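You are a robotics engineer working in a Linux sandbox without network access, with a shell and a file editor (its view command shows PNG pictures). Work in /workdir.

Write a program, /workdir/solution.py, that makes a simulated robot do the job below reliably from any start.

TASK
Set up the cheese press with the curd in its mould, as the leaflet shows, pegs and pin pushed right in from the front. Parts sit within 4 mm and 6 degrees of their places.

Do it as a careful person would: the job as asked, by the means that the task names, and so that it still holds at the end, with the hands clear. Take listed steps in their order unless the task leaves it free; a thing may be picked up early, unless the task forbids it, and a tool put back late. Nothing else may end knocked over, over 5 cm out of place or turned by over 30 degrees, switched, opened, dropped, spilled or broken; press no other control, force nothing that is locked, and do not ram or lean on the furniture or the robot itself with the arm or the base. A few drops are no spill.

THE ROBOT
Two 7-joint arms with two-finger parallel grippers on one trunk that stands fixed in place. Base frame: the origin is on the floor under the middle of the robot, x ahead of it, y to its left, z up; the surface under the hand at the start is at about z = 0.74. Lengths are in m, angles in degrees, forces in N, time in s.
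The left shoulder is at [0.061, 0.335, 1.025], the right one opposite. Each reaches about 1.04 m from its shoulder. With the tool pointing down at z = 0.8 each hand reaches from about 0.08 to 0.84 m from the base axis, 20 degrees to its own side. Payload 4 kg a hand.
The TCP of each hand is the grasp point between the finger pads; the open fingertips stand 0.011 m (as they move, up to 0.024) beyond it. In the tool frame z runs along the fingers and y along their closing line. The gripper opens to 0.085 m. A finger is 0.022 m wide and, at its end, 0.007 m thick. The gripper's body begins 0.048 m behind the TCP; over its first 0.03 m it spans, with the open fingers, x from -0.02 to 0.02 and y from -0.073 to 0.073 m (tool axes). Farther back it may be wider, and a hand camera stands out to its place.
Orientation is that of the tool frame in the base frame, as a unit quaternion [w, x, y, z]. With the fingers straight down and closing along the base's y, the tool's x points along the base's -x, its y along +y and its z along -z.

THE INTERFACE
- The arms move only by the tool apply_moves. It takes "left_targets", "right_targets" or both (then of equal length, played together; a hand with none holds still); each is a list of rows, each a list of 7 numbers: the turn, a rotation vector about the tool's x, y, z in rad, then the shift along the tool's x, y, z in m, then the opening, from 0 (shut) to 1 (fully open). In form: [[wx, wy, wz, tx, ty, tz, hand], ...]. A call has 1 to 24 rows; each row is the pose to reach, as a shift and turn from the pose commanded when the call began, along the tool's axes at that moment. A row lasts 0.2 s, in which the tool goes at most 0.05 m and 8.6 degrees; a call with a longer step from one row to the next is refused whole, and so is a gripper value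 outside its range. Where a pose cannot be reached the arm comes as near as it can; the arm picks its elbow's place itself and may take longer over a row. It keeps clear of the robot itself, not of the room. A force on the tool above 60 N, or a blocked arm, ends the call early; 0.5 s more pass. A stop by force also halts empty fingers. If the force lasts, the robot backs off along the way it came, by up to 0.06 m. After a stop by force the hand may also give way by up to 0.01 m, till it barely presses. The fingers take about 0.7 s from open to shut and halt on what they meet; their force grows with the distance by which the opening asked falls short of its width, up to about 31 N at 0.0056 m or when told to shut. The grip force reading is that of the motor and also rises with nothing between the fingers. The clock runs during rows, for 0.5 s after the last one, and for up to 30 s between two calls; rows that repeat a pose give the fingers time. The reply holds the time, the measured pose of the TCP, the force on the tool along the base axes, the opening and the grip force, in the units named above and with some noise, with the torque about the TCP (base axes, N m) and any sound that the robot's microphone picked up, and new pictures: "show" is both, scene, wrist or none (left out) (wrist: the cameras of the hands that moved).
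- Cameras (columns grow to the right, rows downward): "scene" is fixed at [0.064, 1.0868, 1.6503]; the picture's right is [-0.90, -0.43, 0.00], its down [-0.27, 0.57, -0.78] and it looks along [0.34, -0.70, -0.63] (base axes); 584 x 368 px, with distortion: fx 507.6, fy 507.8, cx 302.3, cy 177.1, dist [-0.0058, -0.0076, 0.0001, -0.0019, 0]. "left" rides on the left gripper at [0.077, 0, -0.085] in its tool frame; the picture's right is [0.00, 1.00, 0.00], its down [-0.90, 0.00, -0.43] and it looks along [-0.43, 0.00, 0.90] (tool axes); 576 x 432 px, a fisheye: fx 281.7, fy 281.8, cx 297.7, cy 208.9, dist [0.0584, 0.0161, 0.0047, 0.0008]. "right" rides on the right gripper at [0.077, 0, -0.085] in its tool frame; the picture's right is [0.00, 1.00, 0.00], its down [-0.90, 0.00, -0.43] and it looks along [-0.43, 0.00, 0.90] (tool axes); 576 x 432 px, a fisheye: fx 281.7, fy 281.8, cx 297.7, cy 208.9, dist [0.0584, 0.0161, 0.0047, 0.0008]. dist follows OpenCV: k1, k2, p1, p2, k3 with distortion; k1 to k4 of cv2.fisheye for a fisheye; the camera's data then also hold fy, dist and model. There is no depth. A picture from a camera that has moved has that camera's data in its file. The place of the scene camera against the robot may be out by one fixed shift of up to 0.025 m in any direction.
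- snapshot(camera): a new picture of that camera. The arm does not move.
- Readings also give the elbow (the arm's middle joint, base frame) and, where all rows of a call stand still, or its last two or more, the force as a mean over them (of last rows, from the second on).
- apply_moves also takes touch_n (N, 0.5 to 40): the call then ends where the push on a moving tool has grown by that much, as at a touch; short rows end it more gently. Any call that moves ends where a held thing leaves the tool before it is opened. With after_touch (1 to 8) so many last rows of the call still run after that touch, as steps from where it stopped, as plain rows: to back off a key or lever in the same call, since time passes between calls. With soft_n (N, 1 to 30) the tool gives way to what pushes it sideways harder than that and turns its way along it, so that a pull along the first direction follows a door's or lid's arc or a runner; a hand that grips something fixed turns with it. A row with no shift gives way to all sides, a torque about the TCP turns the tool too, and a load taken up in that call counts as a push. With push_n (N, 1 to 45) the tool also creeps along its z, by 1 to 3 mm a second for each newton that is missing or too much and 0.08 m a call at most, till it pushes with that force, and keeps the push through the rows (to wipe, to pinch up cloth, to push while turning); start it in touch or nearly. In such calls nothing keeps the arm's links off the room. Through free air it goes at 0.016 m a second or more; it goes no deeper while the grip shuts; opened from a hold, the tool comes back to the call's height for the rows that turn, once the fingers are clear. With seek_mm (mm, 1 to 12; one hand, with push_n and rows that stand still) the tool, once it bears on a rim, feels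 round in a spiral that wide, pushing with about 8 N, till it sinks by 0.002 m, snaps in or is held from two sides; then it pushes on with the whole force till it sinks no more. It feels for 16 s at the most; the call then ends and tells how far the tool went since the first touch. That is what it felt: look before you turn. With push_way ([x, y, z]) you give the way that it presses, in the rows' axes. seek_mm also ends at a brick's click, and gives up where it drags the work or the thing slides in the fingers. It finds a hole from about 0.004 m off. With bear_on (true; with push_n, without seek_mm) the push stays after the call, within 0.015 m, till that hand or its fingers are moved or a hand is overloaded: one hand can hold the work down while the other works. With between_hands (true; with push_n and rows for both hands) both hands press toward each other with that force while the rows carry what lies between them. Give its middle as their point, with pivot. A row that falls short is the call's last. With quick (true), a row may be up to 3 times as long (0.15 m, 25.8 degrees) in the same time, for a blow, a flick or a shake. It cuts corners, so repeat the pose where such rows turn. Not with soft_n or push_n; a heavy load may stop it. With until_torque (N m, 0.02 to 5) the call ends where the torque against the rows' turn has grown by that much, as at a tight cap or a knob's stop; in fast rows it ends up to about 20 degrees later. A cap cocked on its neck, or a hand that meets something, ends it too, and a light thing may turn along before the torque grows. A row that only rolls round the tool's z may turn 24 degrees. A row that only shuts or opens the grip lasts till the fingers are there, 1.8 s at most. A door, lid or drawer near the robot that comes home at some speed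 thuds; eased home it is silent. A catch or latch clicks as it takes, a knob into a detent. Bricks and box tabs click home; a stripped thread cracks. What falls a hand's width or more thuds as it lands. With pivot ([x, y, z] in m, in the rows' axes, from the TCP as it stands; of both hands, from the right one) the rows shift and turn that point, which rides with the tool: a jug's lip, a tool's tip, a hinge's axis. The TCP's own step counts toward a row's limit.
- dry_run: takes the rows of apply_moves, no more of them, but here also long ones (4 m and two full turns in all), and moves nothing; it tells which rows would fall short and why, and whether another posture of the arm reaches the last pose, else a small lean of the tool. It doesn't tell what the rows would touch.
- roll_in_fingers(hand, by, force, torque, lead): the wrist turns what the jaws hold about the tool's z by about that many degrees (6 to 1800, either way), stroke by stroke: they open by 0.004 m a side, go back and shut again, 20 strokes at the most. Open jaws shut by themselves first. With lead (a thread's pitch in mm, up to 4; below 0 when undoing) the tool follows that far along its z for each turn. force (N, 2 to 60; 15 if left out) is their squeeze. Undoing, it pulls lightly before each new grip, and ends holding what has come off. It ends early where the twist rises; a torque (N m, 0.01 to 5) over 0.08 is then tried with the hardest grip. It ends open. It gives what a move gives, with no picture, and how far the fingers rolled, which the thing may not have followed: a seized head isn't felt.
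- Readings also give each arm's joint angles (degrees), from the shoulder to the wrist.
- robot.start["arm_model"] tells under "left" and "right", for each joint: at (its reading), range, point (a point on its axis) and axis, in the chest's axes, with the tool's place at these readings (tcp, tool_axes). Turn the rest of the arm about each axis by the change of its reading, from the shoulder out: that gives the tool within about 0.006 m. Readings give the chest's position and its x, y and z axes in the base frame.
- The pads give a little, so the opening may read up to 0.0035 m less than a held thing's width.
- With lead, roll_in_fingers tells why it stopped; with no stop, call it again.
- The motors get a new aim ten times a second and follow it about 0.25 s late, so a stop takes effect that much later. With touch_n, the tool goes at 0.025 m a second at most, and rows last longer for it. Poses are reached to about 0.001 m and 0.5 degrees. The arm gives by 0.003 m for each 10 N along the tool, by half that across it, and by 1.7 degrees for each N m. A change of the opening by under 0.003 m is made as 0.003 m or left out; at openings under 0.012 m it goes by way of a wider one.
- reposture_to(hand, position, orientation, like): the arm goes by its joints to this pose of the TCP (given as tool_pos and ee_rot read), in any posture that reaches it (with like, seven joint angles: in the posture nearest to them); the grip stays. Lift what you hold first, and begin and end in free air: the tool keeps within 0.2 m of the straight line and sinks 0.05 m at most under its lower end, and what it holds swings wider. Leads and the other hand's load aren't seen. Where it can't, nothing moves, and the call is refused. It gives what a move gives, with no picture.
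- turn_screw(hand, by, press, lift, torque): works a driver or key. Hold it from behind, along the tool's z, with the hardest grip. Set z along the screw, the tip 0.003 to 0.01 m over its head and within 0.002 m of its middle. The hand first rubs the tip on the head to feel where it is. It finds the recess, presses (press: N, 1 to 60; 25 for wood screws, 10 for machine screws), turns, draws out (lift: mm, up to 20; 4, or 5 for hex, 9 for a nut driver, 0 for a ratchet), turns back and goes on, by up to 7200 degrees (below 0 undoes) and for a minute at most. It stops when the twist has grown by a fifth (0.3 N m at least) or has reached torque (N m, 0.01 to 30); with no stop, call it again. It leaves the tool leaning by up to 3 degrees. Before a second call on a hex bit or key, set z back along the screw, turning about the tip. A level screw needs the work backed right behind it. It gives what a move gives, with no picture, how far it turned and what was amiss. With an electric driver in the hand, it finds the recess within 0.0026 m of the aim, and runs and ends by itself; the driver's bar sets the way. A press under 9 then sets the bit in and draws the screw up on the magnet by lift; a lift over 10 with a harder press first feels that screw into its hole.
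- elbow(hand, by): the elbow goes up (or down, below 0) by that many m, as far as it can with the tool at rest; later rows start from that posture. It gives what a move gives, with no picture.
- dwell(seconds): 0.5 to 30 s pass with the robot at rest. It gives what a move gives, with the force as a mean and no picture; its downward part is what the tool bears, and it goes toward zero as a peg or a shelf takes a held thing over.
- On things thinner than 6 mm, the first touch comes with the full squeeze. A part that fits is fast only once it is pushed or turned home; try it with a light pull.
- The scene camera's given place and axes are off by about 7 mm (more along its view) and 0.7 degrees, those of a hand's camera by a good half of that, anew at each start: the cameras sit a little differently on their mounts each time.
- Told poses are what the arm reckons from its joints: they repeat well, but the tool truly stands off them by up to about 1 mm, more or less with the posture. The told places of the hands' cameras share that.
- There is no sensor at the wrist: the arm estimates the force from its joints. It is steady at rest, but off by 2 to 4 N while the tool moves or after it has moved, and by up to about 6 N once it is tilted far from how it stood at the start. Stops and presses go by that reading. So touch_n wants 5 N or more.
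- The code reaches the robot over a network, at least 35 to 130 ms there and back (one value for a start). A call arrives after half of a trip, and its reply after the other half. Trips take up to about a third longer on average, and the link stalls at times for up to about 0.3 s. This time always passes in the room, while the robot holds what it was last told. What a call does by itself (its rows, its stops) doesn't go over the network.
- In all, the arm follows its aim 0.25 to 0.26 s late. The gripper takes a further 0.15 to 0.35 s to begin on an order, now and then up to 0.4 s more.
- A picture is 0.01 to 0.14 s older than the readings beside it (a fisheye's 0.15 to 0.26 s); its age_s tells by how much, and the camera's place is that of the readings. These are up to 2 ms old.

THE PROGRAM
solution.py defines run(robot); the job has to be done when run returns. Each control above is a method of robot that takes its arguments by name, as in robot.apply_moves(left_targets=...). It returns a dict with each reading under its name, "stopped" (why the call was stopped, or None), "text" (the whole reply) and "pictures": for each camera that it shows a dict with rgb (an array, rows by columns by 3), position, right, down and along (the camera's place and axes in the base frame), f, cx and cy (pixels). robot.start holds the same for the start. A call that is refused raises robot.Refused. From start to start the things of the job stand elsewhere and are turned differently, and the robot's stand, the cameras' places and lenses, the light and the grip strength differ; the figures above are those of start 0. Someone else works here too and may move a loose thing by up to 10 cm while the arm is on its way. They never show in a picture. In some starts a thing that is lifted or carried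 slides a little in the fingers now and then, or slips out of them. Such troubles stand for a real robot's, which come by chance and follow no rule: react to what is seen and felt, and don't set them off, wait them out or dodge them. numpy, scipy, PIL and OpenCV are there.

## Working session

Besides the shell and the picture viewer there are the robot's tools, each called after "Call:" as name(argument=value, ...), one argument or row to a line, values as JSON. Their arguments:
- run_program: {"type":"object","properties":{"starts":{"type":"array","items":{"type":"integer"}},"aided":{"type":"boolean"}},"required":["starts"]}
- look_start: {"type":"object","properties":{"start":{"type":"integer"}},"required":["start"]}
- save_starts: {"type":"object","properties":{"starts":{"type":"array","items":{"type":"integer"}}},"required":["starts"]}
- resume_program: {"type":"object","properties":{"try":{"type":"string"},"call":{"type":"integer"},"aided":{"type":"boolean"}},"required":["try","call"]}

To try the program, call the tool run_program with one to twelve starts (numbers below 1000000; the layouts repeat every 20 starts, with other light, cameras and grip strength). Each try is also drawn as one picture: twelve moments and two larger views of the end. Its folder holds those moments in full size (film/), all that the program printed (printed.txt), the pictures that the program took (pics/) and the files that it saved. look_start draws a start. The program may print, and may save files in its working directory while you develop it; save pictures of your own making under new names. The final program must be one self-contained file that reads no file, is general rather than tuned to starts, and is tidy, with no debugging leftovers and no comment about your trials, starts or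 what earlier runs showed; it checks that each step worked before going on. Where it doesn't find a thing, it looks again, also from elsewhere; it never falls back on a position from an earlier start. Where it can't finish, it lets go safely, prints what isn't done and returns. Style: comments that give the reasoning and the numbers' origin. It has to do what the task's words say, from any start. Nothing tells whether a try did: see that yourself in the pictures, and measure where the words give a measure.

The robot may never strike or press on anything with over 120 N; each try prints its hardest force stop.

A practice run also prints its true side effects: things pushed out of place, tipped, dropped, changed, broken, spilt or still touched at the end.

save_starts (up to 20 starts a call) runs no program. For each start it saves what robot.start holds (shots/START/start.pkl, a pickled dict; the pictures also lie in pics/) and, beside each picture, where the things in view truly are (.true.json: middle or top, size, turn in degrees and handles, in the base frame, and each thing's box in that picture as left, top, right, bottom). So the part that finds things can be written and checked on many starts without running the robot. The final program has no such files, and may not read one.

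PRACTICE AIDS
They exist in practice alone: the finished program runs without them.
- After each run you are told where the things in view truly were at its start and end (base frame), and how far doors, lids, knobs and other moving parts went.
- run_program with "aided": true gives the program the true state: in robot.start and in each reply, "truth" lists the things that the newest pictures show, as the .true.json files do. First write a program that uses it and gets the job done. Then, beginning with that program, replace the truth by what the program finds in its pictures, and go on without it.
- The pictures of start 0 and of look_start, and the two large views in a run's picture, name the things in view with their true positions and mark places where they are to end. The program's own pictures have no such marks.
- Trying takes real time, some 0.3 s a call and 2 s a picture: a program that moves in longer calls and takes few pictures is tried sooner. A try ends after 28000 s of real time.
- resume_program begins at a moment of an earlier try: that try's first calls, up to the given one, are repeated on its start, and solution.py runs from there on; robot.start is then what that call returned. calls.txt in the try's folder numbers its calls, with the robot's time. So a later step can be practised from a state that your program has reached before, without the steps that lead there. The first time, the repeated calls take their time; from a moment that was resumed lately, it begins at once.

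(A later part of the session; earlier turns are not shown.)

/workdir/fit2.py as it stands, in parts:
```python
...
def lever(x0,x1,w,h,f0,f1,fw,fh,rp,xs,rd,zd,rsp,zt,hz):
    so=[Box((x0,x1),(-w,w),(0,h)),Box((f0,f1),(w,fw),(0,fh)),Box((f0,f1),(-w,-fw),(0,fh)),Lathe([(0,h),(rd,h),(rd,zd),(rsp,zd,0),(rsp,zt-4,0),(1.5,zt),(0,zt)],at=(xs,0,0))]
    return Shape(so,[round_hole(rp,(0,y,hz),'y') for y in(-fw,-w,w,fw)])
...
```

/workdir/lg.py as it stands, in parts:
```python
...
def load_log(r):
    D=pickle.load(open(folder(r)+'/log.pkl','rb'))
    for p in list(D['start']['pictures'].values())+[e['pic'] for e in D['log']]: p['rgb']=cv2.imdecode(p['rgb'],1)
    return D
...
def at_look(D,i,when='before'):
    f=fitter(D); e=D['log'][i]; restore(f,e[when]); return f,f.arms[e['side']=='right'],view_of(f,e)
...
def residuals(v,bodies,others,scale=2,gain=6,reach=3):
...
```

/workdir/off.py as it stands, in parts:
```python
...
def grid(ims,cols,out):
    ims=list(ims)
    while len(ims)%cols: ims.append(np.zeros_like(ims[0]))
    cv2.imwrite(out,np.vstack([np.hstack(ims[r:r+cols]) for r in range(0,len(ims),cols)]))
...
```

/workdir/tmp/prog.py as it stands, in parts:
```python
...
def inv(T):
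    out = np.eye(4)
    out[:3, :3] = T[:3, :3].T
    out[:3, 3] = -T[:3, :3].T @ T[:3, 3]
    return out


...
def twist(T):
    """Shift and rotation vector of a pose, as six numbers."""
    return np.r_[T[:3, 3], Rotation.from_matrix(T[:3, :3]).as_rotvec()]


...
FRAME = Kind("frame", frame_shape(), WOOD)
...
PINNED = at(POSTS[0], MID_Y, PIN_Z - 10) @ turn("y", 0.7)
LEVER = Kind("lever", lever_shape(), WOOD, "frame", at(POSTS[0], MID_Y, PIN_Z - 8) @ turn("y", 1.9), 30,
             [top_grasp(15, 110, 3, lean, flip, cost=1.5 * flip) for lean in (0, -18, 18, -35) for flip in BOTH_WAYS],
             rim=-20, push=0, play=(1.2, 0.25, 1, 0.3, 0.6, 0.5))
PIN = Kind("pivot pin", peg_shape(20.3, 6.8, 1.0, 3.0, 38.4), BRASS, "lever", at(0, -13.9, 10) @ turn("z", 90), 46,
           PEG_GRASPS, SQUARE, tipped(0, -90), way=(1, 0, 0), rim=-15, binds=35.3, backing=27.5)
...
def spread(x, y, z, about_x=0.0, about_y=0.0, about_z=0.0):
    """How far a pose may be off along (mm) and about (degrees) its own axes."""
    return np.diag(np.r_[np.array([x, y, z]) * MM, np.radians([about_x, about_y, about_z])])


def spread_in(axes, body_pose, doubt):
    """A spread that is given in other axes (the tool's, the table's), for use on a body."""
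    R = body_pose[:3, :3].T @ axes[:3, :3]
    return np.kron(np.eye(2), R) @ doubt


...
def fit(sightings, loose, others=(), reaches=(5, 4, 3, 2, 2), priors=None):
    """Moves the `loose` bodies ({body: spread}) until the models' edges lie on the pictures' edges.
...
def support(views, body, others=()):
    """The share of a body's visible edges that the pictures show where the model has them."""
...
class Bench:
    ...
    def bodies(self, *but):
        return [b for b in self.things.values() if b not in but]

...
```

Call:
resume_program(
  try="034_start1",
  call=198,
)

```text
start 1: the program ran to its end; ended at 926 s after 327 calls; force stops 0; side effects: none; picture: runs/040_start1/film.png
truly, at the start (base frame, m): cheese press frame middle [0.536, 0.017, 0.858], turned -89.0 degrees; whey cup middle [0.631, 0.275, 0.755], turned -14.0 degrees; drip pan middle [0.502, 0.503, 0.748], turned -127.0 degrees; cheese mould middle [0.669, 0.383, 0.765], turned -143.0 degrees; mould liner middle [0.398, 0.309, 0.769], turned -48.0 degrees; curd round middle [0.72, 0.147, 0.757], turned 126.0 degrees; mould follower middle [0.604, -0.247, 0.757], turned -95.0 degrees; guide bar middle [0.445, -0.276, 0.748], turned 92.0 degrees; locking peg middle [0.519, -0.213, 0.747], turned -103.0 degrees; locking peg middle [0.523, -0.31, 0.747], turned -102.0 degrees; plunger middle [0.665, -0.349, 0.781], turned -56.0 degrees; press lever middle [0.335, -0.252, 0.772], turned -93.0 degrees; pivot pin middle [0.543, -0.347, 0.747], turned -89.0 degrees; large press weight middle [0.554, -0.409, 0.748], turned 25.0 degrees; small press weight middle [0.699, -0.216, 0.747], turned -124.0 degrees; curd saucer middle [0.52, 0.255, 0.744], turned -90.0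 degrees
truly, at the end (base frame, m): cheese press frame middle [0.545, 0.017, 0.858], turned -91.0 degrees; whey cup middle [0.485, 0.074, 0.775], turned -90.0 degrees; drip pan middle [0.565, 0.072, 0.802], turned -91.0 degrees; cheese mould middle [0.579, 0.072, 0.823], turned -100.0 degrees; mould liner middle [0.579, 0.073, 0.831], turned -49.0 degrees; mould follower middle [0.579, 0.072, 0.857], turned -127.0 degrees; guide bar middle [0.579, 0.071, 0.908], turned 89.0 degrees; locking peg middle [0.568, -0.004, 0.92], turned -92.0 degrees; locking peg middle [0.572, 0.147, 0.92], turned -91.0 degrees; plunger middle [0.578, 0.071, 0.91], turned -154.0 degrees; press lever middle [0.711, -0.074, 0.811], turned 161.0 degrees; pivot pin middle [0.575, 0.146, 0.962], turned -92.0 degrees; large press weight middle [0.574, -0.113, 0.768], turned 95.0 degrees; small press weight middle [0.699, -0.216, 0.747], turned -124.0 degrees; curd saucer middle [0.52, 0.255, 0.744], turned -90.0 degrees

[left peg c198 L0] l2 hold[  7.9 -73.2]20deg F[-12.4 -11.9  44.1] push:-1.0 frame(0.2 0.6 -0.1 0 0 -0.1) seen(0.8 0.1 -0.3 0 0.1 -0.1)0.71/0.72 
[right peg c246 L9] l1 hold[142.5 -72.6]21deg F[-11.6  -4.4  46.5] push:-1.0 frame(-0.3 0.1 -1.1 0 0 0.1) seen(-1.7 -0.2 0.8 0 0.1 -0.1)0.63/0.64 
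[plunger c286 L17] r0 in:-0.2 seen(0 0.1 0.5 0.4 0 0)0.67/0.70 r10 L28hold(0 0 0 0 0 0)0.07 in:-0.6 seen(0 0.2 -0.5 -0.6 -0.1 0)0.65/0.80 
[lever c334 L30] l0 in:0.7 seen(-0.1 0.6 0.1 0.1 0.2 -0.3)0.72/0.57 
[pivot pin c360 L37] l4 L39hold(0.1 0 0.1 0.1 0.1 0)0.31 L40hold(0.2 0 0.1 0.1 0.1 0)0.29 L41SLID(1.9 0 -4.3 0.1 7.1 0)0.49 L42hold(0 0 0 0.1 0 0)0.37 hold[ 92.4 -73.5]0deg F[-10.4  -6.1  45.5] push-NOT:28.9 frame(-0.5 3.6 -0.4 0 0 -1.1) hold[ 94.2 -75.4]0deg F[-10.4  -6.1  45.5] push:-2.8 frame(0 4.1 0.1 0 0 -1.3) seen(-5.9 0.4 -0.5 0 0 0.1)0.73/0.78 seen(-3.9 1.1 -4.8 0 -1.2 0.3)0.74/0.79 seen(-0.7 1.2 0 0 0.2 0.1)0.77/0.61 
[large weight c454 L58] r0 in:0.2 seen-NOT(-0.1 0 -0.1 0 0 0)0.02/0.00 seen-NOT(0.2 0 0 0 0 0)0.07/0.14 Trying again: the large weight isn't where it was put.
seen-NOT(-0.1 0.1 0 0 0 0)0.04/0.10 seen-NOT(0.3 -0.2 0 0 0 0)0.08/0.15 seen-NOT(0.3 0 0 -0.1 0.1 0)0.09/0.14 Trying again: no hand can get at the large weight.

[end call 525 979s]
```

```bash
cd /workdir && export OMP_NUM_THREADS=1 OPENBLAS_NUM_THREADS=1 PYTHONPATH=$PYTHONPATH:/workdir:/workdir/tmp; cat lg.py | head -70; python3 lg.py 040 | sed -n 37,62p; awk '$1>=360 && $1<=440' runs/040_start1/trace.txt | cut -c1-210
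```

```text
"""python3 lg.py RUN [idx ...] [-s scale] [-b] : list looks or draw overlays (after state; -b before) to tmp/a.png"""
from off import *
from prog import *
ALL={k.name:k for k in [FRAME,SAUCER,LEAFLET]+STEPS}
def folder(r): return sorted(glob.glob(f'/workdir/runs/{r}*'))[0] if not str(r).startswith('/') else r
def load_log(r):
    D=pickle.load(open(folder(r)+'/log.pkl','rb'))
    for p in list(D['start']['pictures'].values())+[e['pic'] for e in D['log']]: p['rgb']=cv2.imdecode(p['rgb'],1)
    return D
def restore(f,s):
    f.things={ALL[n]:Body(ALL[n].shape,T.copy(),None,ALL[n]) for n,(T,p) in s['things'].items()}
    hands={a.side:a.hand for a in f.arms}
    for n,(T,p) in s['things'].items(): f.things[ALL[n]].parent=hands.get(p) or (f.things[ALL[p]] if p else None)
    for a in f.arms:
        d=s['arms'][a.side]; a.mount.T,a.hand.T,a.aim,a.opening,a.width=d['mount'],d['hand'],d['aim'],d['opening'],d['width']
        a.hold=d.get('hold')
        a.held=d['held'] and f.things[ALL[d['held']]]
        if d['held']=='curd': a.held.shape=curd_shape(a.width)
        if d['grasp']: a.grasp=Grasp.__new__(Grasp); a.grasp.__dict__.update(d['grasp'])
def fitter(D): return Fitter(types.SimpleNamespace(start=D['start']))
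def view_of(f,e):
    a=f.arms[e['side']=='right']; keep=a.hand.T,a.width; a.read(e['reply']); v=View(e['pic'],a); a.hand.T,a.width=keep; return v
def at_look(D,i,when='before'):
    f=fitter(D); e=D['log'][i]; restore(f,e[when]); return f,f.arms[e['side']=='right'],view_of(f,e)
if __name__=='__main__':
    args=sys.argv[1:]; scale=1; when='after'; crop=None; raw=False
    if '-s' in args: k=args.index('-s'); scale=float(args[k+1]); del args[k:k+2]
    if '-c' in args: k=args.index('-c'); crop=list(map(int,args[k+1].split(','))); del args[k:k+2]
    if '-b' in args: args.remove('-b'); when='before'
    if '-r' in args: args.remove('-r'); raw=True
    D=load_log(args[0])
    if len(args)==1:
        last=None
        for i,e in enumerate(D['log']):
            if e['step']!=last: print(f"\n{e['step']}:",end=' '); last=e['step']
            print(f"{i}{e['side'][0]}@{e['call']}:{e['who'].split('<')[0]}",end=' ')
        print()
    else:
        ims=[]
        for i in map(int,args[1:]):
            f,a,v=at_look(D,i,when); bs=f.bodies()
            im=overlay(v,[] if raw else bs,bs,scale,[(0,0,255) if b is a.held else (0,255,0) for b in bs])
            if crop: im=im[int(crop[1]*scale):int(crop[3]*scale),int(crop[0]*scale):int(crop[2]*scale)].copy()
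            cv2.putText(im,f"{i} {D['log'][i]['who'].split('<')[0]}",(4,14),0,0.5,(255,255,0),1); ims.append(im)
        grid(ims,max(1,min(len(ims),int(1800/ims[0].shape[1]))),'/workdir/tmp/a.png')
def residuals(v,bodies,others,scale=2,gain=6,reach=3):
    im=(np.clip(cv2.resize(v.rgb[:,:,::-1],None,fx=scale,fy=scale,interpolation=cv2.INTER_CUBIC)/255.,0,1)**0.7*255).astype(np.uint8)
    for b in bodies:
        _,uv,n=v.edges_of(b,others)
        if not len(uv): continue
        off,con=v.search(uv,n,reach)
        for p,d,o,c in zip(uv,n,off,con):
            q=(p+0.5)*scale-0.5; col=(0,255,0) if c>6 else (0,200,255) if c>3 else (255,0,0)
            cv2.circle(im,tuple(np.round(q).astype(int)),1,col,-1)
            if c>3: cv2.line(im,tuple(np.round(q).astype(int)),tuple(np.round(q+d*o*scale*gain).astype(int)),(0,0,255),1)
    return im
360 t=639 l _afollow<look<_look<confirm 3 [0. 0. 0.] {'show': 'wrist'} pos [ 568.5   35.2 1018.6] F [-1.0, -0.1, -0.4] w 24.4 g 0.0  
361 t=645 l _afollow<set_fingers<take<_dtake 2 [0. 0. 0.]  pos [ 568.5   35.2 1018.7] F [-1.0, 0.0, -0.4] w 29.7 g 0.1  
363 t=650 l _afollow<travel<hover<take 22 [-346.8  -79.3  -53.8]  pos [ 494.9 -314.2 1062.1] F [-0.2, -0.5, -1.2] w 29.7 g 0.0  
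364 t=652 l _afollow<travel<hover<take 7 [-170.4   18.   184.9]  pos [ 505.3 -346.2  814.2] F [-2.2, -0.4, 0.0] w 29.7 g 0.0  
365 t=653 l _afollow<look<_look<look 3 [0. 0. 0.] {'show': 'wrist'} pos [ 505.3 -345.5  812.8] F [-2.3, -0.2, -0.8] w 29.7 g 0.1  
366 t=654 l _afollow<move<take<_dtake 1 [-0.3  1.   0.9]  pos [ 506.5 -346.7  811.5] F [-1.9, -0.6, -1.1] w 29.7 g 0.2  
367 t=657 l _afollow<move<take<_dtake 12 [-31.8  -2.4  31.8] {'touch_n': 7.0} pos [ 506.2 -346.2  767.2] F [-0.1, -0.3, -0.9] w 29.7 g 0.0  
368 t=658 l _afollow<look<_look<take 3 [0. 0. 0.] {'show': 'wrist'} pos [ 506.2 -346.3  767.5] F [-0.1, -0.3, -1.0] w 29.7 g 0.2  
369 t=659 l _afollow<move<take<_dtake 1 [-0.6  0.3 -0. ]  pos [ 505.9 -347.4  766.2] F [-0.5, -0.5, -0.9] w 29.7 g 0.0  
370 t=660 l _afollow<set_fingers<grip<take 2 [0. 0. 0.]  pos [ 505.9 -347.5  766.3] F [-0.4, -0.6, -0.7] w 14.5 g 20.2  
371 t=662 l _afollow<move<withdraw<take 8 [ 31.7   2.4 -31.7]  pos [ 506.  -347.1  812. ] F [-1.3, -1.4, -0.9] w 14.5 g 19.4  
372 t=664 l _afollow<look<_look<take 3 [0. 0. 0.] {'show': 'wrist'} pos [ 506.  -347.2  811.3] F [-1.3, -1.4, -0.9] w 14.5 g 20.0  
374 t=669 l _afollow<travel<bring<put 22 [ 138.5 -421.2 -177. ]  pos [ 472.6   84.6 1013.2] F [-1.8, -0.4, 0.0] w 14.5 g 19.8  
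375 t=671 l _afollow<travel<bring<put 4 [-23.8 -58.6  19.1]  pos [468.3 144.2 984.6] F [-0.1, -1.5, -0.1] w 14.5 g 20.0  
376 t=672 l _afollow<look<_look<look 3 [0. 0. 0.] {'show': 'wrist'} pos [468.4 143.2 984.6] F [0.0, -1.2, -0.2] w 14.5 g 19.9  
377 t=674 r _afollow<set_fingers<press_held_down<__enter__ 2 [0. 0. 0.]  pos [ 360.6 -520.9 1120. ] F [1.5, -1.7, 0.7] w 0.0 g 20.0  
379 t=680 r _afollow<travel<press_held_down<__enter__ 18 [ 105.8 -444.7  304.8]  pos [465.9 -75.5 814.5] F [-2.2, -0.2, 0.1] w 0.0 g 20.2  
381 t=682 r _afollow<move<press_held_down<__enter__ 8 [-0.  0. 30.] {'touch_n': 7.0} pos [465.9 -76.  785.3] F [-0.2, -0.3, 2.3] w 0.0 g 20.0  
382 t=685 r _afollow<press_held_down<__enter__<put 10 [0. 0. 0.] {'push_n': 45, 'push_way': [-8.269152629079257e-05, 8.915480045880505e-05, 0.9999999926067665], 'bear_on': True} pos [466.1 -75.7 783.4] F [-10.4
383 t=686 l _afollow<move<line_up<push_in 1 [ 6.5 -0.9  8.8]  pos [478.9 144.4 982.9] F [-0.7, -1.3, -0.1] w 14.5 g 20.5  
384 t=687 l _afollow<look<_look<look 3 [0. 0. 0.] {'show': 'wrist'} pos [479.1 144.7 983.2] F [-0.7, -1.3, 0.0] w 14.5 g 19.5  
385 t=689 l _afollow<move<line_up<push_in 2 [-0.9  0.   4.4]  pos [481.9 144.2 979.7] F [-1.2, -1.5, 0.7] w 14.5 g 19.8  
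386 t=690 l _afollow<look<_look<look 3 [0. 0. 0.] {'show': 'wrist'} pos [481.6 144.2 979.6] F [-1.2, -1.4, 0.7] w 14.5 g 19.5  
387 t=691 l _afollow<move<line_up<push_in 1 [-0.5 -0.3  0.2]  pos [482.  144.4 979.1] F [-1.0, -1.8, 1.1] w 14.5 g 19.7  
388 t=693 l _afollow<move<push_in<_dpush 6 [ 8.4 -0.   6.6] {'touch_n': 7.0} pos [491.7 145.6 979. ] F [-1.4, -1.1, -0.2] w 14.5 g 19.6  
389 t=694 l _afollow<move<push_in<_dpush 5 [ 6.4 -0.4  7.5]  pos [495.8 145.5 976.8] F [-14.9, -0.1, 2.7] w 14.5 g 19.4  
390 t=695 l _afollow<move<push_in<_dpush 2 [ 3.1 -0.   2.4]  pos [498.1 145.7 976.1] F [-17.6, 0.2, 1.4] w 14.5 g 19.6  
391 t=696 l _afollow<move<push_in<_dpush 2 [ 1.7 -0.   1.4]  pos [500.  145.7 976.5] F [-19.1, 0.3, 2.0] w 14.5 g 19.5  
392 t=697 l _afollow<move<push_in<_dpush 1 [-6.4  0.  -5. ]  pos [499.8 145.9 976.6] F [-2.0, -0.8, -0.8] w 14.0 g 19.7  
393 t=698 l _afollow<look<_look<push_in 3 [0. 0. 0.] {'show': 'wrist'} pos [499.8 146.  977. ] F [-1.9, -1.1, -1.0] w 14.0 g 19.5  
394 t=700 l _afollow<move<push_in<_dpush 6 [8.4 0.8 5.6]  pos [500.5 145.  976.6] F [-20.9, 0.8, 2.0] w 14.5 g 19.7  
395 t=701 l _afollow<move<push_in<_dpush 1 [ 0.3 -0.   0.3]  pos [502.9 144.6 976.9] F [-18.5, 0.2, 1.9] w 14.5 g 19.6  
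396 t=702 l _afollow<move<push_in<_dpush 2 [ 1.9 -0.   1.5]  pos [505.  144.8 976.7] F [-19.1, 0.1, 2.0] w 14.5 g 20.3  
397 t=702 l _afollow<move<push_in<_dpush 1 [-6.3  0.  -4.9]  pos [504.6 145.6 977.6] F [-2.4, -1.4, -0.1] w 14.0 g 19.7  
398 t=704 l _afollow<look<_look<push_in 3 [0. 0. 0.] {'show': 'wrist'} pos [504.6 145.1 977.8] F [-2.3, -0.8, 0.3] w 14.0 g 19.9  
399 t=706 l _afollow<move<push_in<_dpush 6 [ 8.4 -1.2  5.6]  pos [505.8 146.1 976.7] F [-21.0, 0.7, 2.7] w 14.0 g 19.0  
400 t=706 l _afollow<move<push_in<_dpush 1 [ 0.8 -0.   0.6]  pos [508. 146. 977.] F [-18.4, 1.0, 1.3] w 14.0 g 19.5  
401 t=707 l _afollow<move<push_in<_dpush 2 [ 1.7 -0.   1.4]  pos [508.5 146.2 976.5] F [-21.6, 1.1, 2.3] w 14.0 g 20.1  
402 t=708 l _afollow<move<push_in<_dpush 1 [-7.5  0.  -5.9]  pos [508.3 145.8 978.6] F [-2.4, 0.3, -0.7] w 14.0 g 19.2  
403 t=709 l _afollow<look<_look<push_in 3 [0. 0. 0.] {'show': 'wrist'} pos [508.3 146.  978.6] F [-2.4, -0.7, -0.2] w 14.0 g 19.7  
404 t=711 l _afollow<move<push_in<_dpush 6 [ 8.  -0.6  6.1]  pos [509.6 146.6 976.6] F [-21.0, 0.7, 1.4] w 14.0 g 19.3  
405 t=712 l _afollow<move<push_in<_dpush 1 [ 0.8 -0.   0.6]  pos [510.6 146.8 976.7] F [-19.7, -0.4, 0.8] w 14.0 g 20.3  
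406 t=712 l _afollow<move<push_in<_dpush 1 [ 0.8 -0.   0.6]  pos [511.4 146.9 976.9] F [-20.4, -0.3, 0.9] w 14.0 g 19.0  
407 t=713 l _afollow<move<push_in<_dpush 1 [-7.3  0.  -5.7]  pos [511.2 147.8 978.6] F [-2.2, -0.5, -2.1] w 14.0 g 19.6  
408 t=714 l _afollow<look<_look<push_in 3 [0. 0. 0.] {'show': 'wrist'} pos [511.2 147.3 978.7] F [-2.1, 0.1, -1.7] w 14.0 g 19.7  
409 t=716 l _afollow<move<push_in<_dpush 6 [7.9 1.2 6. ]  pos [511.9 146.4 977.7] F [-20.4, 2.5, 0.7] w 14.0 g 19.4  
410 t=717 l _afollow<move<push_in<_dpush 1 [ 0.4 -0.   0.3]  pos [514.  146.  977.3] F [-19.0, 2.2, 0.7] w 14.0 g 19.7  
411 t=718 l _afollow<move<push_in<_dpush 2 [ 1.7 -0.   1.3]  pos [516.  146.  976.8] F [-19.0, 2.0, 1.6] w 14.0 g 20.9  
412 t=719 l _afollow<move<push_in<_dpush 1 [-6.3  0.  -4.9]  pos [516.1 145.7 979.4] F [-0.9, -1.1, -0.9] w 14.0 g 19.8  
413 t=720 l _afollow<look<_look<push_in 3 [0. 0. 0.] {'show': 'wrist'} pos [515.8 146.  978.9] F [-1.0, -1.1, -0.9] w 14.0 g 19.6  
414 t=722 l _afollow<move<push_in<_dpush 6 [ 8.1 -0.4  5.9]  pos [520.3 146.  979. ] F [-12.7, -1.3, 2.7] w 14.0 g 19.5  
415 t=723 l _afollow<move<push_in<_dpush 3 [ 3.5 -0.   2.7]  pos [523.9 145.6 979.1] F [-14.9, -0.4, 1.9] w 14.0 g 19.5  
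416 t=724 l _afollow<move<push_in<_dpush 2 [ 2.8 -0.   2.2]  pos [527.  145.5 978.8] F [-16.7, -0.2, 1.9] w 14.0 g 19.9  
417 t=725 l _afollow<move<push_in<_dpush 1 [-5.5  0.  -4.3]  pos [527.2 145.7 978.5] F [-1.7, -3.5, -2.0] w 14.0 g 19.4  
418 t=726 l _afollow<look<_look<push_in 3 [0. 0. 0.] {'show': 'wrist'} pos [527.2 145.8 978.5] F [-1.9, -4.0, -1.9] w 14.0 g 19.2  
419 t=728 l _afollow<move<push_in<_dpush 6 [ 8.4 -1.1  5.5]  pos [531.2 147.2 978.8] F [-15.2, -1.7, 1.2] w 14.0 g 19.2  
420 t=729 l _afollow<move<push_in<_dpush 2 [ 3.  -0.   2.3]  pos [534.1 147.  979. ] F [-15.8, -1.0, 0.7] w 14.0 g 19.5  
421 t=730 l _afollow<move<push_in<_dpush 2 [ 2.3 -0.   1.8]  pos [536.7 146.8 979.3] F [-16.3, -0.7, 0.8] w 14.0 g 19.9  
422 t=731 l _afollow<move<push_in<_dpush 1 [-5.8  0.  -4.5]  pos [536.6 147.  979.2] F [-2.0, -2.3, -2.9] w 14.0 g 19.7  
423 t=732 l _afollow<look<_look<push_in 3 [0. 0. 0.] {'show': 'wrist'} pos [536.6 147.  979.2] F [-2.4, -1.9, -3.8] w 14.0 g 19.0  
424 t=734 l _afollow<move<push_in<_dpush 5 [ 7.9 -0.1  6. ]  pos [540.  146.8 979.3] F [-14.6, -0.8, -0.6] w 14.0 g 18.8  
425 t=734 l _afollow<move<push_in<_dpush 2 [ 2.7 -0.   2.1]  pos [543.4 146.7 979.7] F [-14.6, -0.4, 0.2] w 14.0 g 19.3  
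426 t=735 l _afollow<move<push_in<_dpush 1 [-5.2  0.  -4.1]  pos [543.3 146.7 979.6] F [-1.9, -1.1, -1.6] w 14.0 g 19.7  
427 t=736 l _afollow<look<_look<push_in 3 [0. 0. 0.] {'show': 'wrist'} pos [543.2 146.7 979.5] F [-1.0, -1.6, -0.4] w 14.0 g 19.4  
428 t=738 l _afollow<set_fingers<put<advance 2 [0. 0. 0.]  pos [543.4 147.  980.1] F [-0.7, -0.7, 0.3] w 23.2 g 0.1  
429 t=741 l _afollow<move<withdraw<put 13 [-59.7  -0.  -46.9]  pos [467.1 149.1 979.6] F [-0.7, -0.3, 0.2] w 23.2 g 0.0  
430 t=743 r _afollow<move<withdraw<press_held_down 6 [  0.  -0. -30.]  pos [466.4 -76.  790.6] F [1.7, -1.8, -2.9] w 0.0 g 20.1  
432 t=747 r _afollow<travel<park<press_held_down 19 [ 441.2  116.7 -329.7]  pos [ 358.4 -519.3 1120.5] F [-1.9, 0.0, -0.7] w 0.0 g 20.1  
433 t=749 l _afollow<look<_look<confirm 3 [0. 0. 0.] {'show': 'wrist'} pos [467.4 148.8 980.3] F [-0.4, -1.3, 0.1] w 23.2 g 0.1  
435 t=755 l _afollow<travel<look_at<confirm 22 [147.  -70.7 -30.2]  pos [ 565.5  216.3 1094.7] F [0.1, 0.5, -1.7] w 23.2 g 0.0  
436 t=756 l _afollow<look<_look<look_at 3 [0. 0. 0.] {'show': 'wrist'} pos [ 565.4  216.2 1094.8] F [0.1, 0.4, -1.7] w 23.2 g 0.0  
438 t=761 l _afollow<travel<look_at<confirm 20 [66.5 70.3 23.1]  pos [ 495.6  145.7 1096. ] F [-0.7, -0.7, 0.7] w 23.2 g 0.1  
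439 t=762 l _afollow<look<_look<look_at 3 [0. 0. 0.] {'show': 'wrist'} pos [ 495.7  145.7 1096. ] F [-0.7, -0.7, 0.7] w 23.2 g 0.0  
440 t=764 l _afollow<set_fingers<squeeze_home<advance 2 [0. 0. 0.]  pos [ 495.7  145.7 1096. ] F [-0.6, -0.7, 0.6] w 64.4 g 0.0  
```

```bash
cd /workdir && export OMP_NUM_THREADS=1 OPENBLAS_NUM_THREADS=1 PYTHONPATH=$PYTHONPATH:/workdir:/workdir/tmp; python3 lg.py 040 | tail -2;  python3 lg.py 040 40 41 42 43 45 47 48 50 52 -s 2.2 -c 165,60,435,270
```

```text
pivot pin: 37l@365:hover 38l@368:take 39l@372:take 40l@376:sight 41l@384:sight 42l@386:sight 43l@393:push_in 44l@398:push_in 45l@403:push_in 46l@408:push_in 47l@413:push_in 48l@418:push_in 49l@423:push_in 50l@427:push_in 51l@433:confirm 52l@436:look_at 53l@439:look_at 54l@443:squeeze_home 55l@446:squeeze_home 56l@452:squeeze_home 57l@454:confirm 
large weight: 58r@460:hover 59r@463:take 60r@467:take 61r@470:sight 62r@472:sight 63r@474:sight 64r@478:sight 65r@481:confirm 66r@484:look_at 67r@487:look_at 68r@490:look_at 69r@493:look_at 70r@496:look_at 71r@499:look_at 72r@502:look_round 73r@505:look_round 74r@508:look_round 75r@511:look_round 76l@516:look_round 77l@519:look_round 78l@522:look_round 79l@525:look_round 
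```

View /workdir/tmp/a.png

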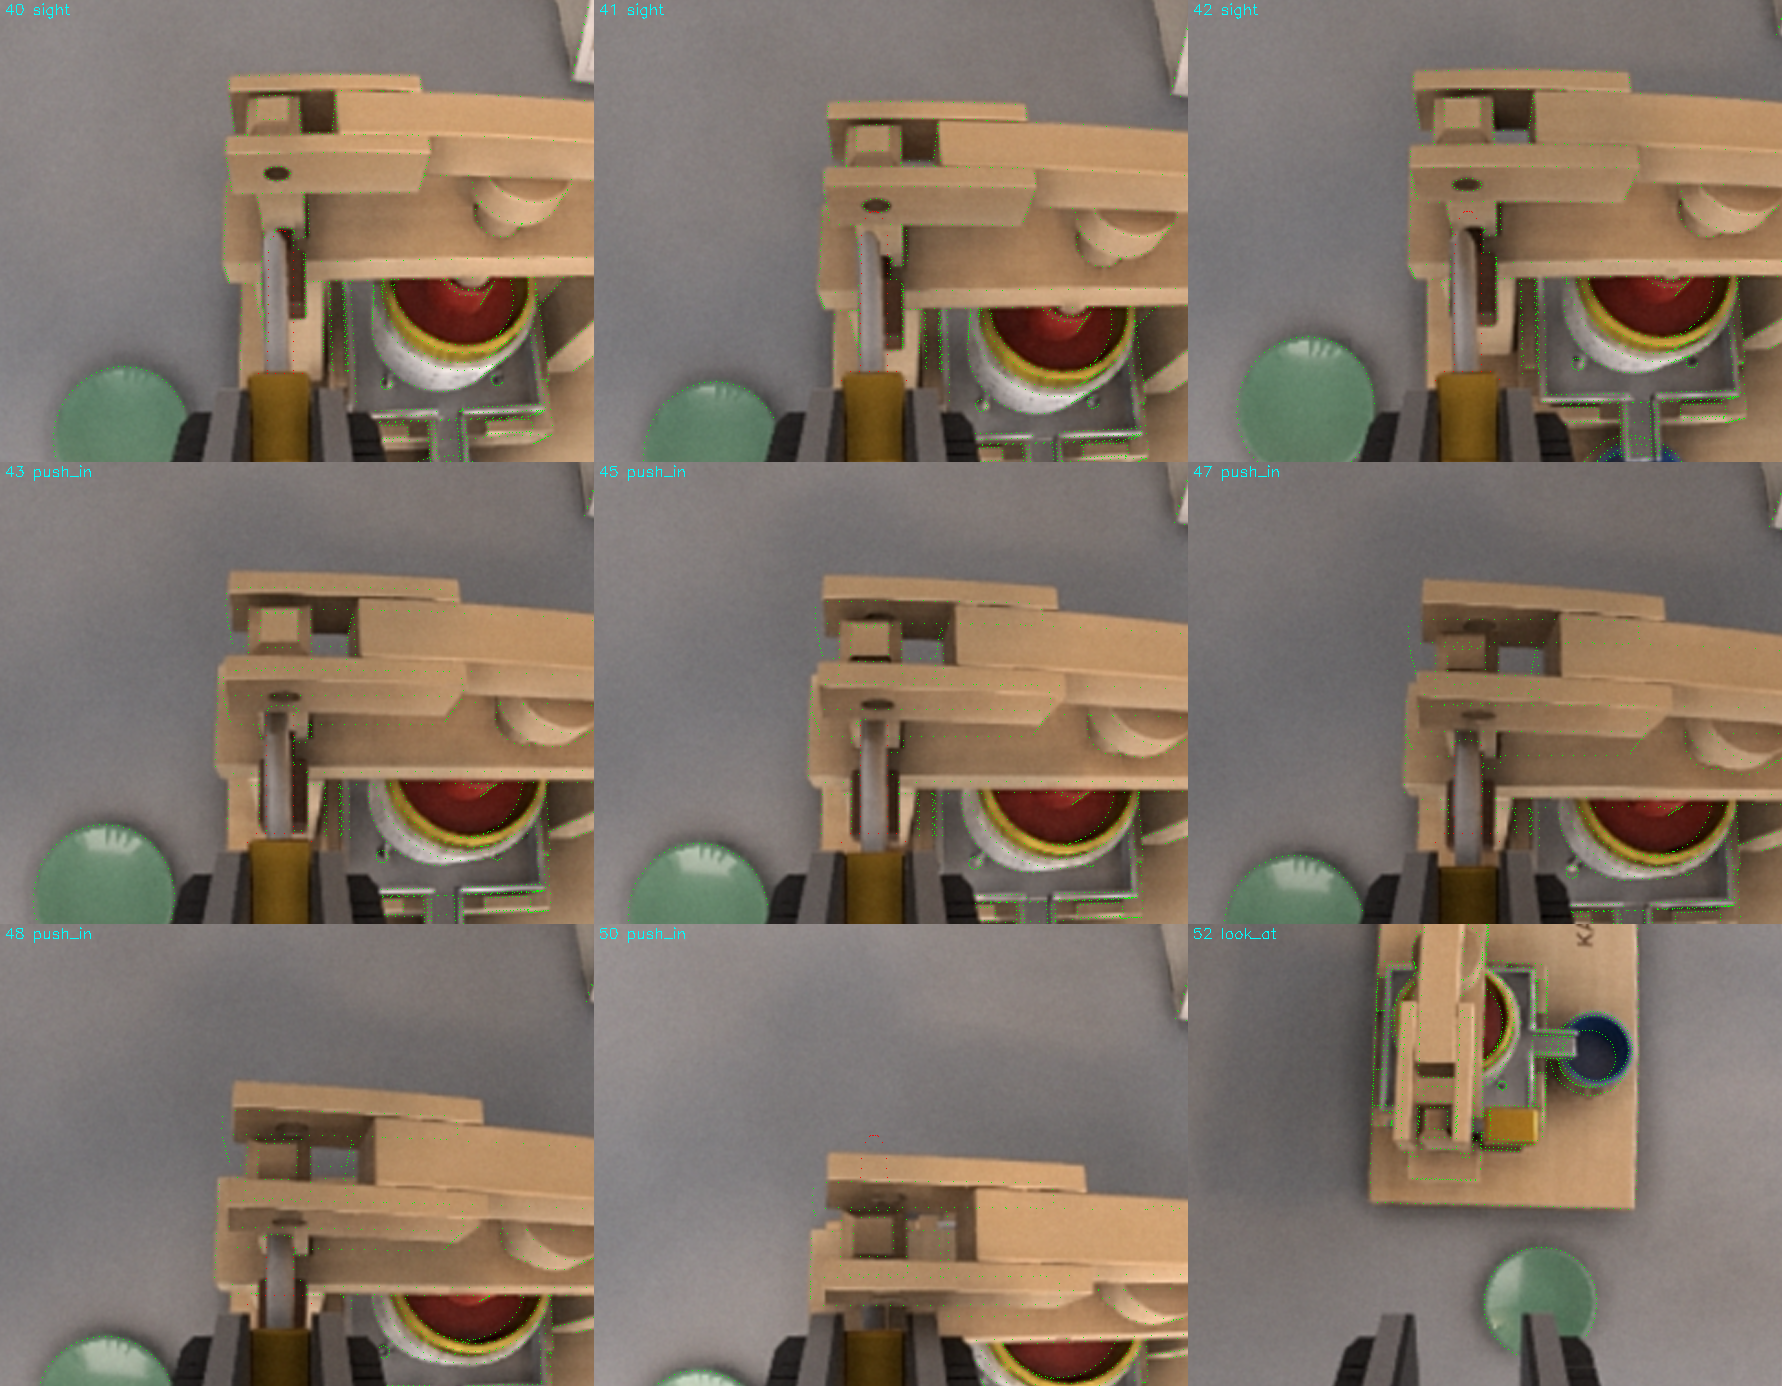

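```bash
cd /workdir && export OMP_NUM_THREADS=1 OPENBLAS_NUM_THREADS=1 PYTHONPATH=$PYTHONPATH:/workdir:/workdir/tmp
cat > tmp/t10.py <<'EOF'
from lg import *
np.set_printoptions(precision=1)
six=lambda T:(twist(T)*[1e3,1e3,1e3,57.3,57.3,57.3])
for r in sys.argv[1:]:
    D=load_log(r)
    for i,e in enumerate(D['log']):
        s=e['before']['arms'][e['side']]
        if s['held'] not in ('left peg','right peg','pivot pin'): continue
        f,a,v=at_look(D,i,'after'); body=a.held; others=f.bodies(body); out=f"{r} {i:2d} {e['who'].split('<')[0][:7]:7s} {s['held'][:5]} w{a.width:.1f}"
        hold=s['hold'] if not (r=='040' and i>41) else D['log'][41]['before']['arms']['left']['hold']
        for yaw in (0.3,1.0):
            body.T=hold; fit([(v,body)],{body:spread_in(np.eye(4),body.T,spread(0.5,0.2,0.5,0.5,0.7,yaw))},others,(4,3,2,2))
            out+=f" | {support([v],body,others):.2f} {six(inv(hold)@body.T)}"
        if body.kind is PIN: out+=f" lever {support([v],f.things[LEVER],f.bodies(f.things[LEVER])):.2f} frame {support([v],f.things[FRAME],f.bodies(f.things[FRAME])):.2f}"
        print(out)
EOF
python3 tmp/t10.py 039 040
```

```text
039  2 take    pivot w14.0 | 0.43 [ 0.1 -0.  -0.   0.   0.2  0. ] | 0.43 [ 0.1 -0.  -0.  -0.   0.2  0. ] lever 0.00 frame 0.52
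039  3 sight   pivot w14.0 | 0.70 [ 0.1 -0.1  0.1 -0.1 -0.  -0.1] | 0.71 [ 0.1 -0.1  0.1  0.1 -0.  -0.2] lever 0.82 frame 0.75
039  4 sight   pivot w14.0 | 0.60 [ 0.1 -0.1  0.1 -0.  -0.  -0.1] | 0.60 [ 0.1 -0.   0.1  0.1  0.  -0.2] lever 0.83 frame 0.67
039  5 _creep  pivot w14.0 | 0.60 [ 0.1 -0.1  0.  -0.   0.  -0.1] | 0.60 [ 0.1 -0.1  0.   0.1  0.  -0.2] lever 0.71 frame 0.66
039  6 _creep  pivot w14.0 | 0.59 [ 0.2  0.   0.   0.  -0.   0.1] | 0.60 [ 0.2  0.   0.  -0.2 -0.   0.3] lever 0.44 frame 0.65
039  7 _creep  pivot w14.0 | 0.52 [ 0.1  0.   0.   0.  -0.   0. ] | 0.52 [ 0.1  0.   0.  -0.  -0.   0. ] lever 0.37 frame 0.62
039  8 _creep  pivot w14.0 | 0.30 [-0.1  0.  -0.1  0.   0.1  0. ] | 0.29 [-0.1  0.  -0.1 -0.1  0.   0.1] lever 0.16 frame 0.21
040  2 take    left  w14.0 | 0.60 [0.1 0.  0.1 0.  0.1 0. ] | 0.60 [ 0.1  0.   0.1 -0.1  0.1  0.1]
040  3 sight   left  w14.0 | 0.62 [0.1 0.  0.1 0.  0.1 0. ] | 0.62 [ 0.1  0.   0.1 -0.   0.1  0.1]
040  4 sight   left  w14.0 | 0.53 [0.1 0.  0.1 0.  0.2 0. ] | 0.54 [ 0.1  0.   0.1 -0.1  0.2  0.2]
040  5 push_in left  w14.0 | 0.64 [0.1 0.  0.1 0.  0.1 0. ] | 0.64 [ 0.   0.   0.1 -0.   0.1  0.1]
040  6 push_in left  w14.0 | 0.45 [ 0.   0.   0.1 -0.   0.1 -0. ] | 0.45 [ 0.   0.   0.1 -0.   0.1  0. ]
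040  7 push_in left  w14.0 | 0.50 [-0.  0. -0.  0.  0.  0.] | 0.50 [-0.  0. -0.  0.  0. -0.]
040 11 take    right w14.0 | 0.58 [ 0.   0.  -0.   0.   0.1  0. ] | 0.57 [ 0.   0.  -0.  -0.   0.1  0.2]
040 12 sight   right w14.0 | 0.70 [ 0.  -0.  -0.  -0.   0.1 -0. ] | 0.70 [ 0.  -0.  -0.  -0.   0.1 -0. ]
040 13 sight   right w14.0 | 0.57 [ 0.   0.  -0.   0.   0.1  0. ] | 0.57 [ 0.   0.  -0.  -0.   0.1  0.1]
040 14 push_in right w14.0 | 0.55 [-0. -0. -0. -0.  0. -0.] | 0.55 [-0. -0. -0. -0.  0. -0.]
040 15 push_in right w14.0 | 0.51 [-0.2 -0.  -0.2 -0.  -0.2 -0. ] | 0.51 [-0.2 -0.  -0.2 -0.  -0.2  0. ]
040 39 take    pivot w14.5 | 0.31 [ 0.1  0.1  0.1  0.  -0.1  0.1] | 0.35 [ 0.1  0.1  0.1 -0.2 -0.1  0.4] lever 0.00 frame 0.44
040 40 sight   pivot w14.5 | 0.29 [ 0.3  0.1  0.1  0.  -0.1  0.1] | 0.32 [ 0.3  0.1  0.1 -0.2 -0.1  0.4] lever 0.84 frame 0.73
040 41 sight   pivot w14.5 | 0.33 [0.2 0.1 0.1 0.1 0.  0.1] | 0.38 [ 0.2  0.1  0.1 -0.3 -0.   0.5] lever 0.81 frame 0.68
040 42 sight   pivot w14.5 | 0.31 [0.1 0.1 0.  0.  0.  0.1] | 0.41 [ 0.1  0.1 -0.  -0.4  0.   0.7] lever 0.82 frame 0.64
040 43 push_in pivot w14.0 | 0.42 [-0.3  0.  -0.1  0.  -0.1  0. ] | 0.43 [-0.3  0.1 -0.1 -0.1 -0.1  0.2] lever 0.19 frame 0.58
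040 44 push_in pivot w14.0 | 0.41 [-0.1  0.1 -0.   0.  -0.   0.1] | 0.43 [-0.1  0.1 -0.  -0.2 -0.   0.3] lever 0.20 frame 0.67
040 45 push_in pivot w14.0 | 0.38 [-0.   0.1  0.   0.  -0.   0.1] | 0.40 [ 0.   0.1  0.  -0.2 -0.   0.3] lever 0.25 frame 0.59
040 46 push_in pivot w14.0 | 0.41 [-0.  -0.1 -0.  -0.  -0.  -0.1] | 0.41 [-0.  -0.  -0.   0.1 -0.  -0.2] lever 0.22 frame 0.58
040 47 push_in pivot w14.0 | 0.29 [-0.  0.  0.  0. -0.  0.] | 0.29 [-0.   0.   0.  -0.1 -0.   0.1] lever 0.22 frame 0.54
040 48 push_in pivot w14.0 | 0.24 [ 0. -0.  0. -0. -0. -0.] | 0.24 [-0. -0.  0.  0. -0. -0.] lever 0.21 frame 0.64
040 49 push_in pivot w14.0 | 0.12 [-0. -0.  0. -0. -0. -0.] | 0.12 [-0. -0.  0.  0. -0. -0.] lever 0.22 frame 0.61
040 50 push_in pivot w14.0 | 0.18 [ 0.1  0.   0.1  0.  -0.1  0. ] | 0.18 [ 0.1  0.   0.1 -0.  -0.1  0. ] lever 0.23 frame 0.60
```

```bash
cd /workdir && export OMP_NUM_THREADS=1 OPENBLAS_NUM_THREADS=1 PYTHONPATH=$PYTHONPATH:/workdir:/workdir/tmp; cat > tmp/t11.py <<'EOF'
from lg import *
ims=[]
for r,i in (('039',5),('039',6),('039',7),('040',39),('040',40),('040',43)):
    D=load_log(r); f,a,v=at_look(D,i,'after'); bs=[f.things[LEVER],a.held]
    if r=='040' and i>41: a.held.T=D['log'][41]['before']['arms']['left']['hold']
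    im=residuals(v,bs,f.bodies(),scale=3,gain=1,reach=6)
    ims.append(im[70*3:270*3,230*3:430*3])
    print(r,i,twist(inv(PINNED)@f.things[LEVER].T)*[1e3,1e3,1e3,57.3,57.3,57.3])
grid(ims,3,'/workdir/tmp/a.png')
EOF
python3 tmp/t11.py
```

```text
039 5 [0. 0. 0. 0. 0. 0.]
039 6 [0. 0. 0. 0. 0. 0.]
039 7 [0. 0. 0. 0. 0. 0.]
040 39 [-0.0806  0.5566  2.0774  0.101   1.4064 -0.2708]
040 40 [ 0.0266  0.5528  2.054   0.1679  1.2449 -0.1523]
040 43 [ 0.3493  0.0733  0.3364 -0.0376  0.0547 -0.0408]
```

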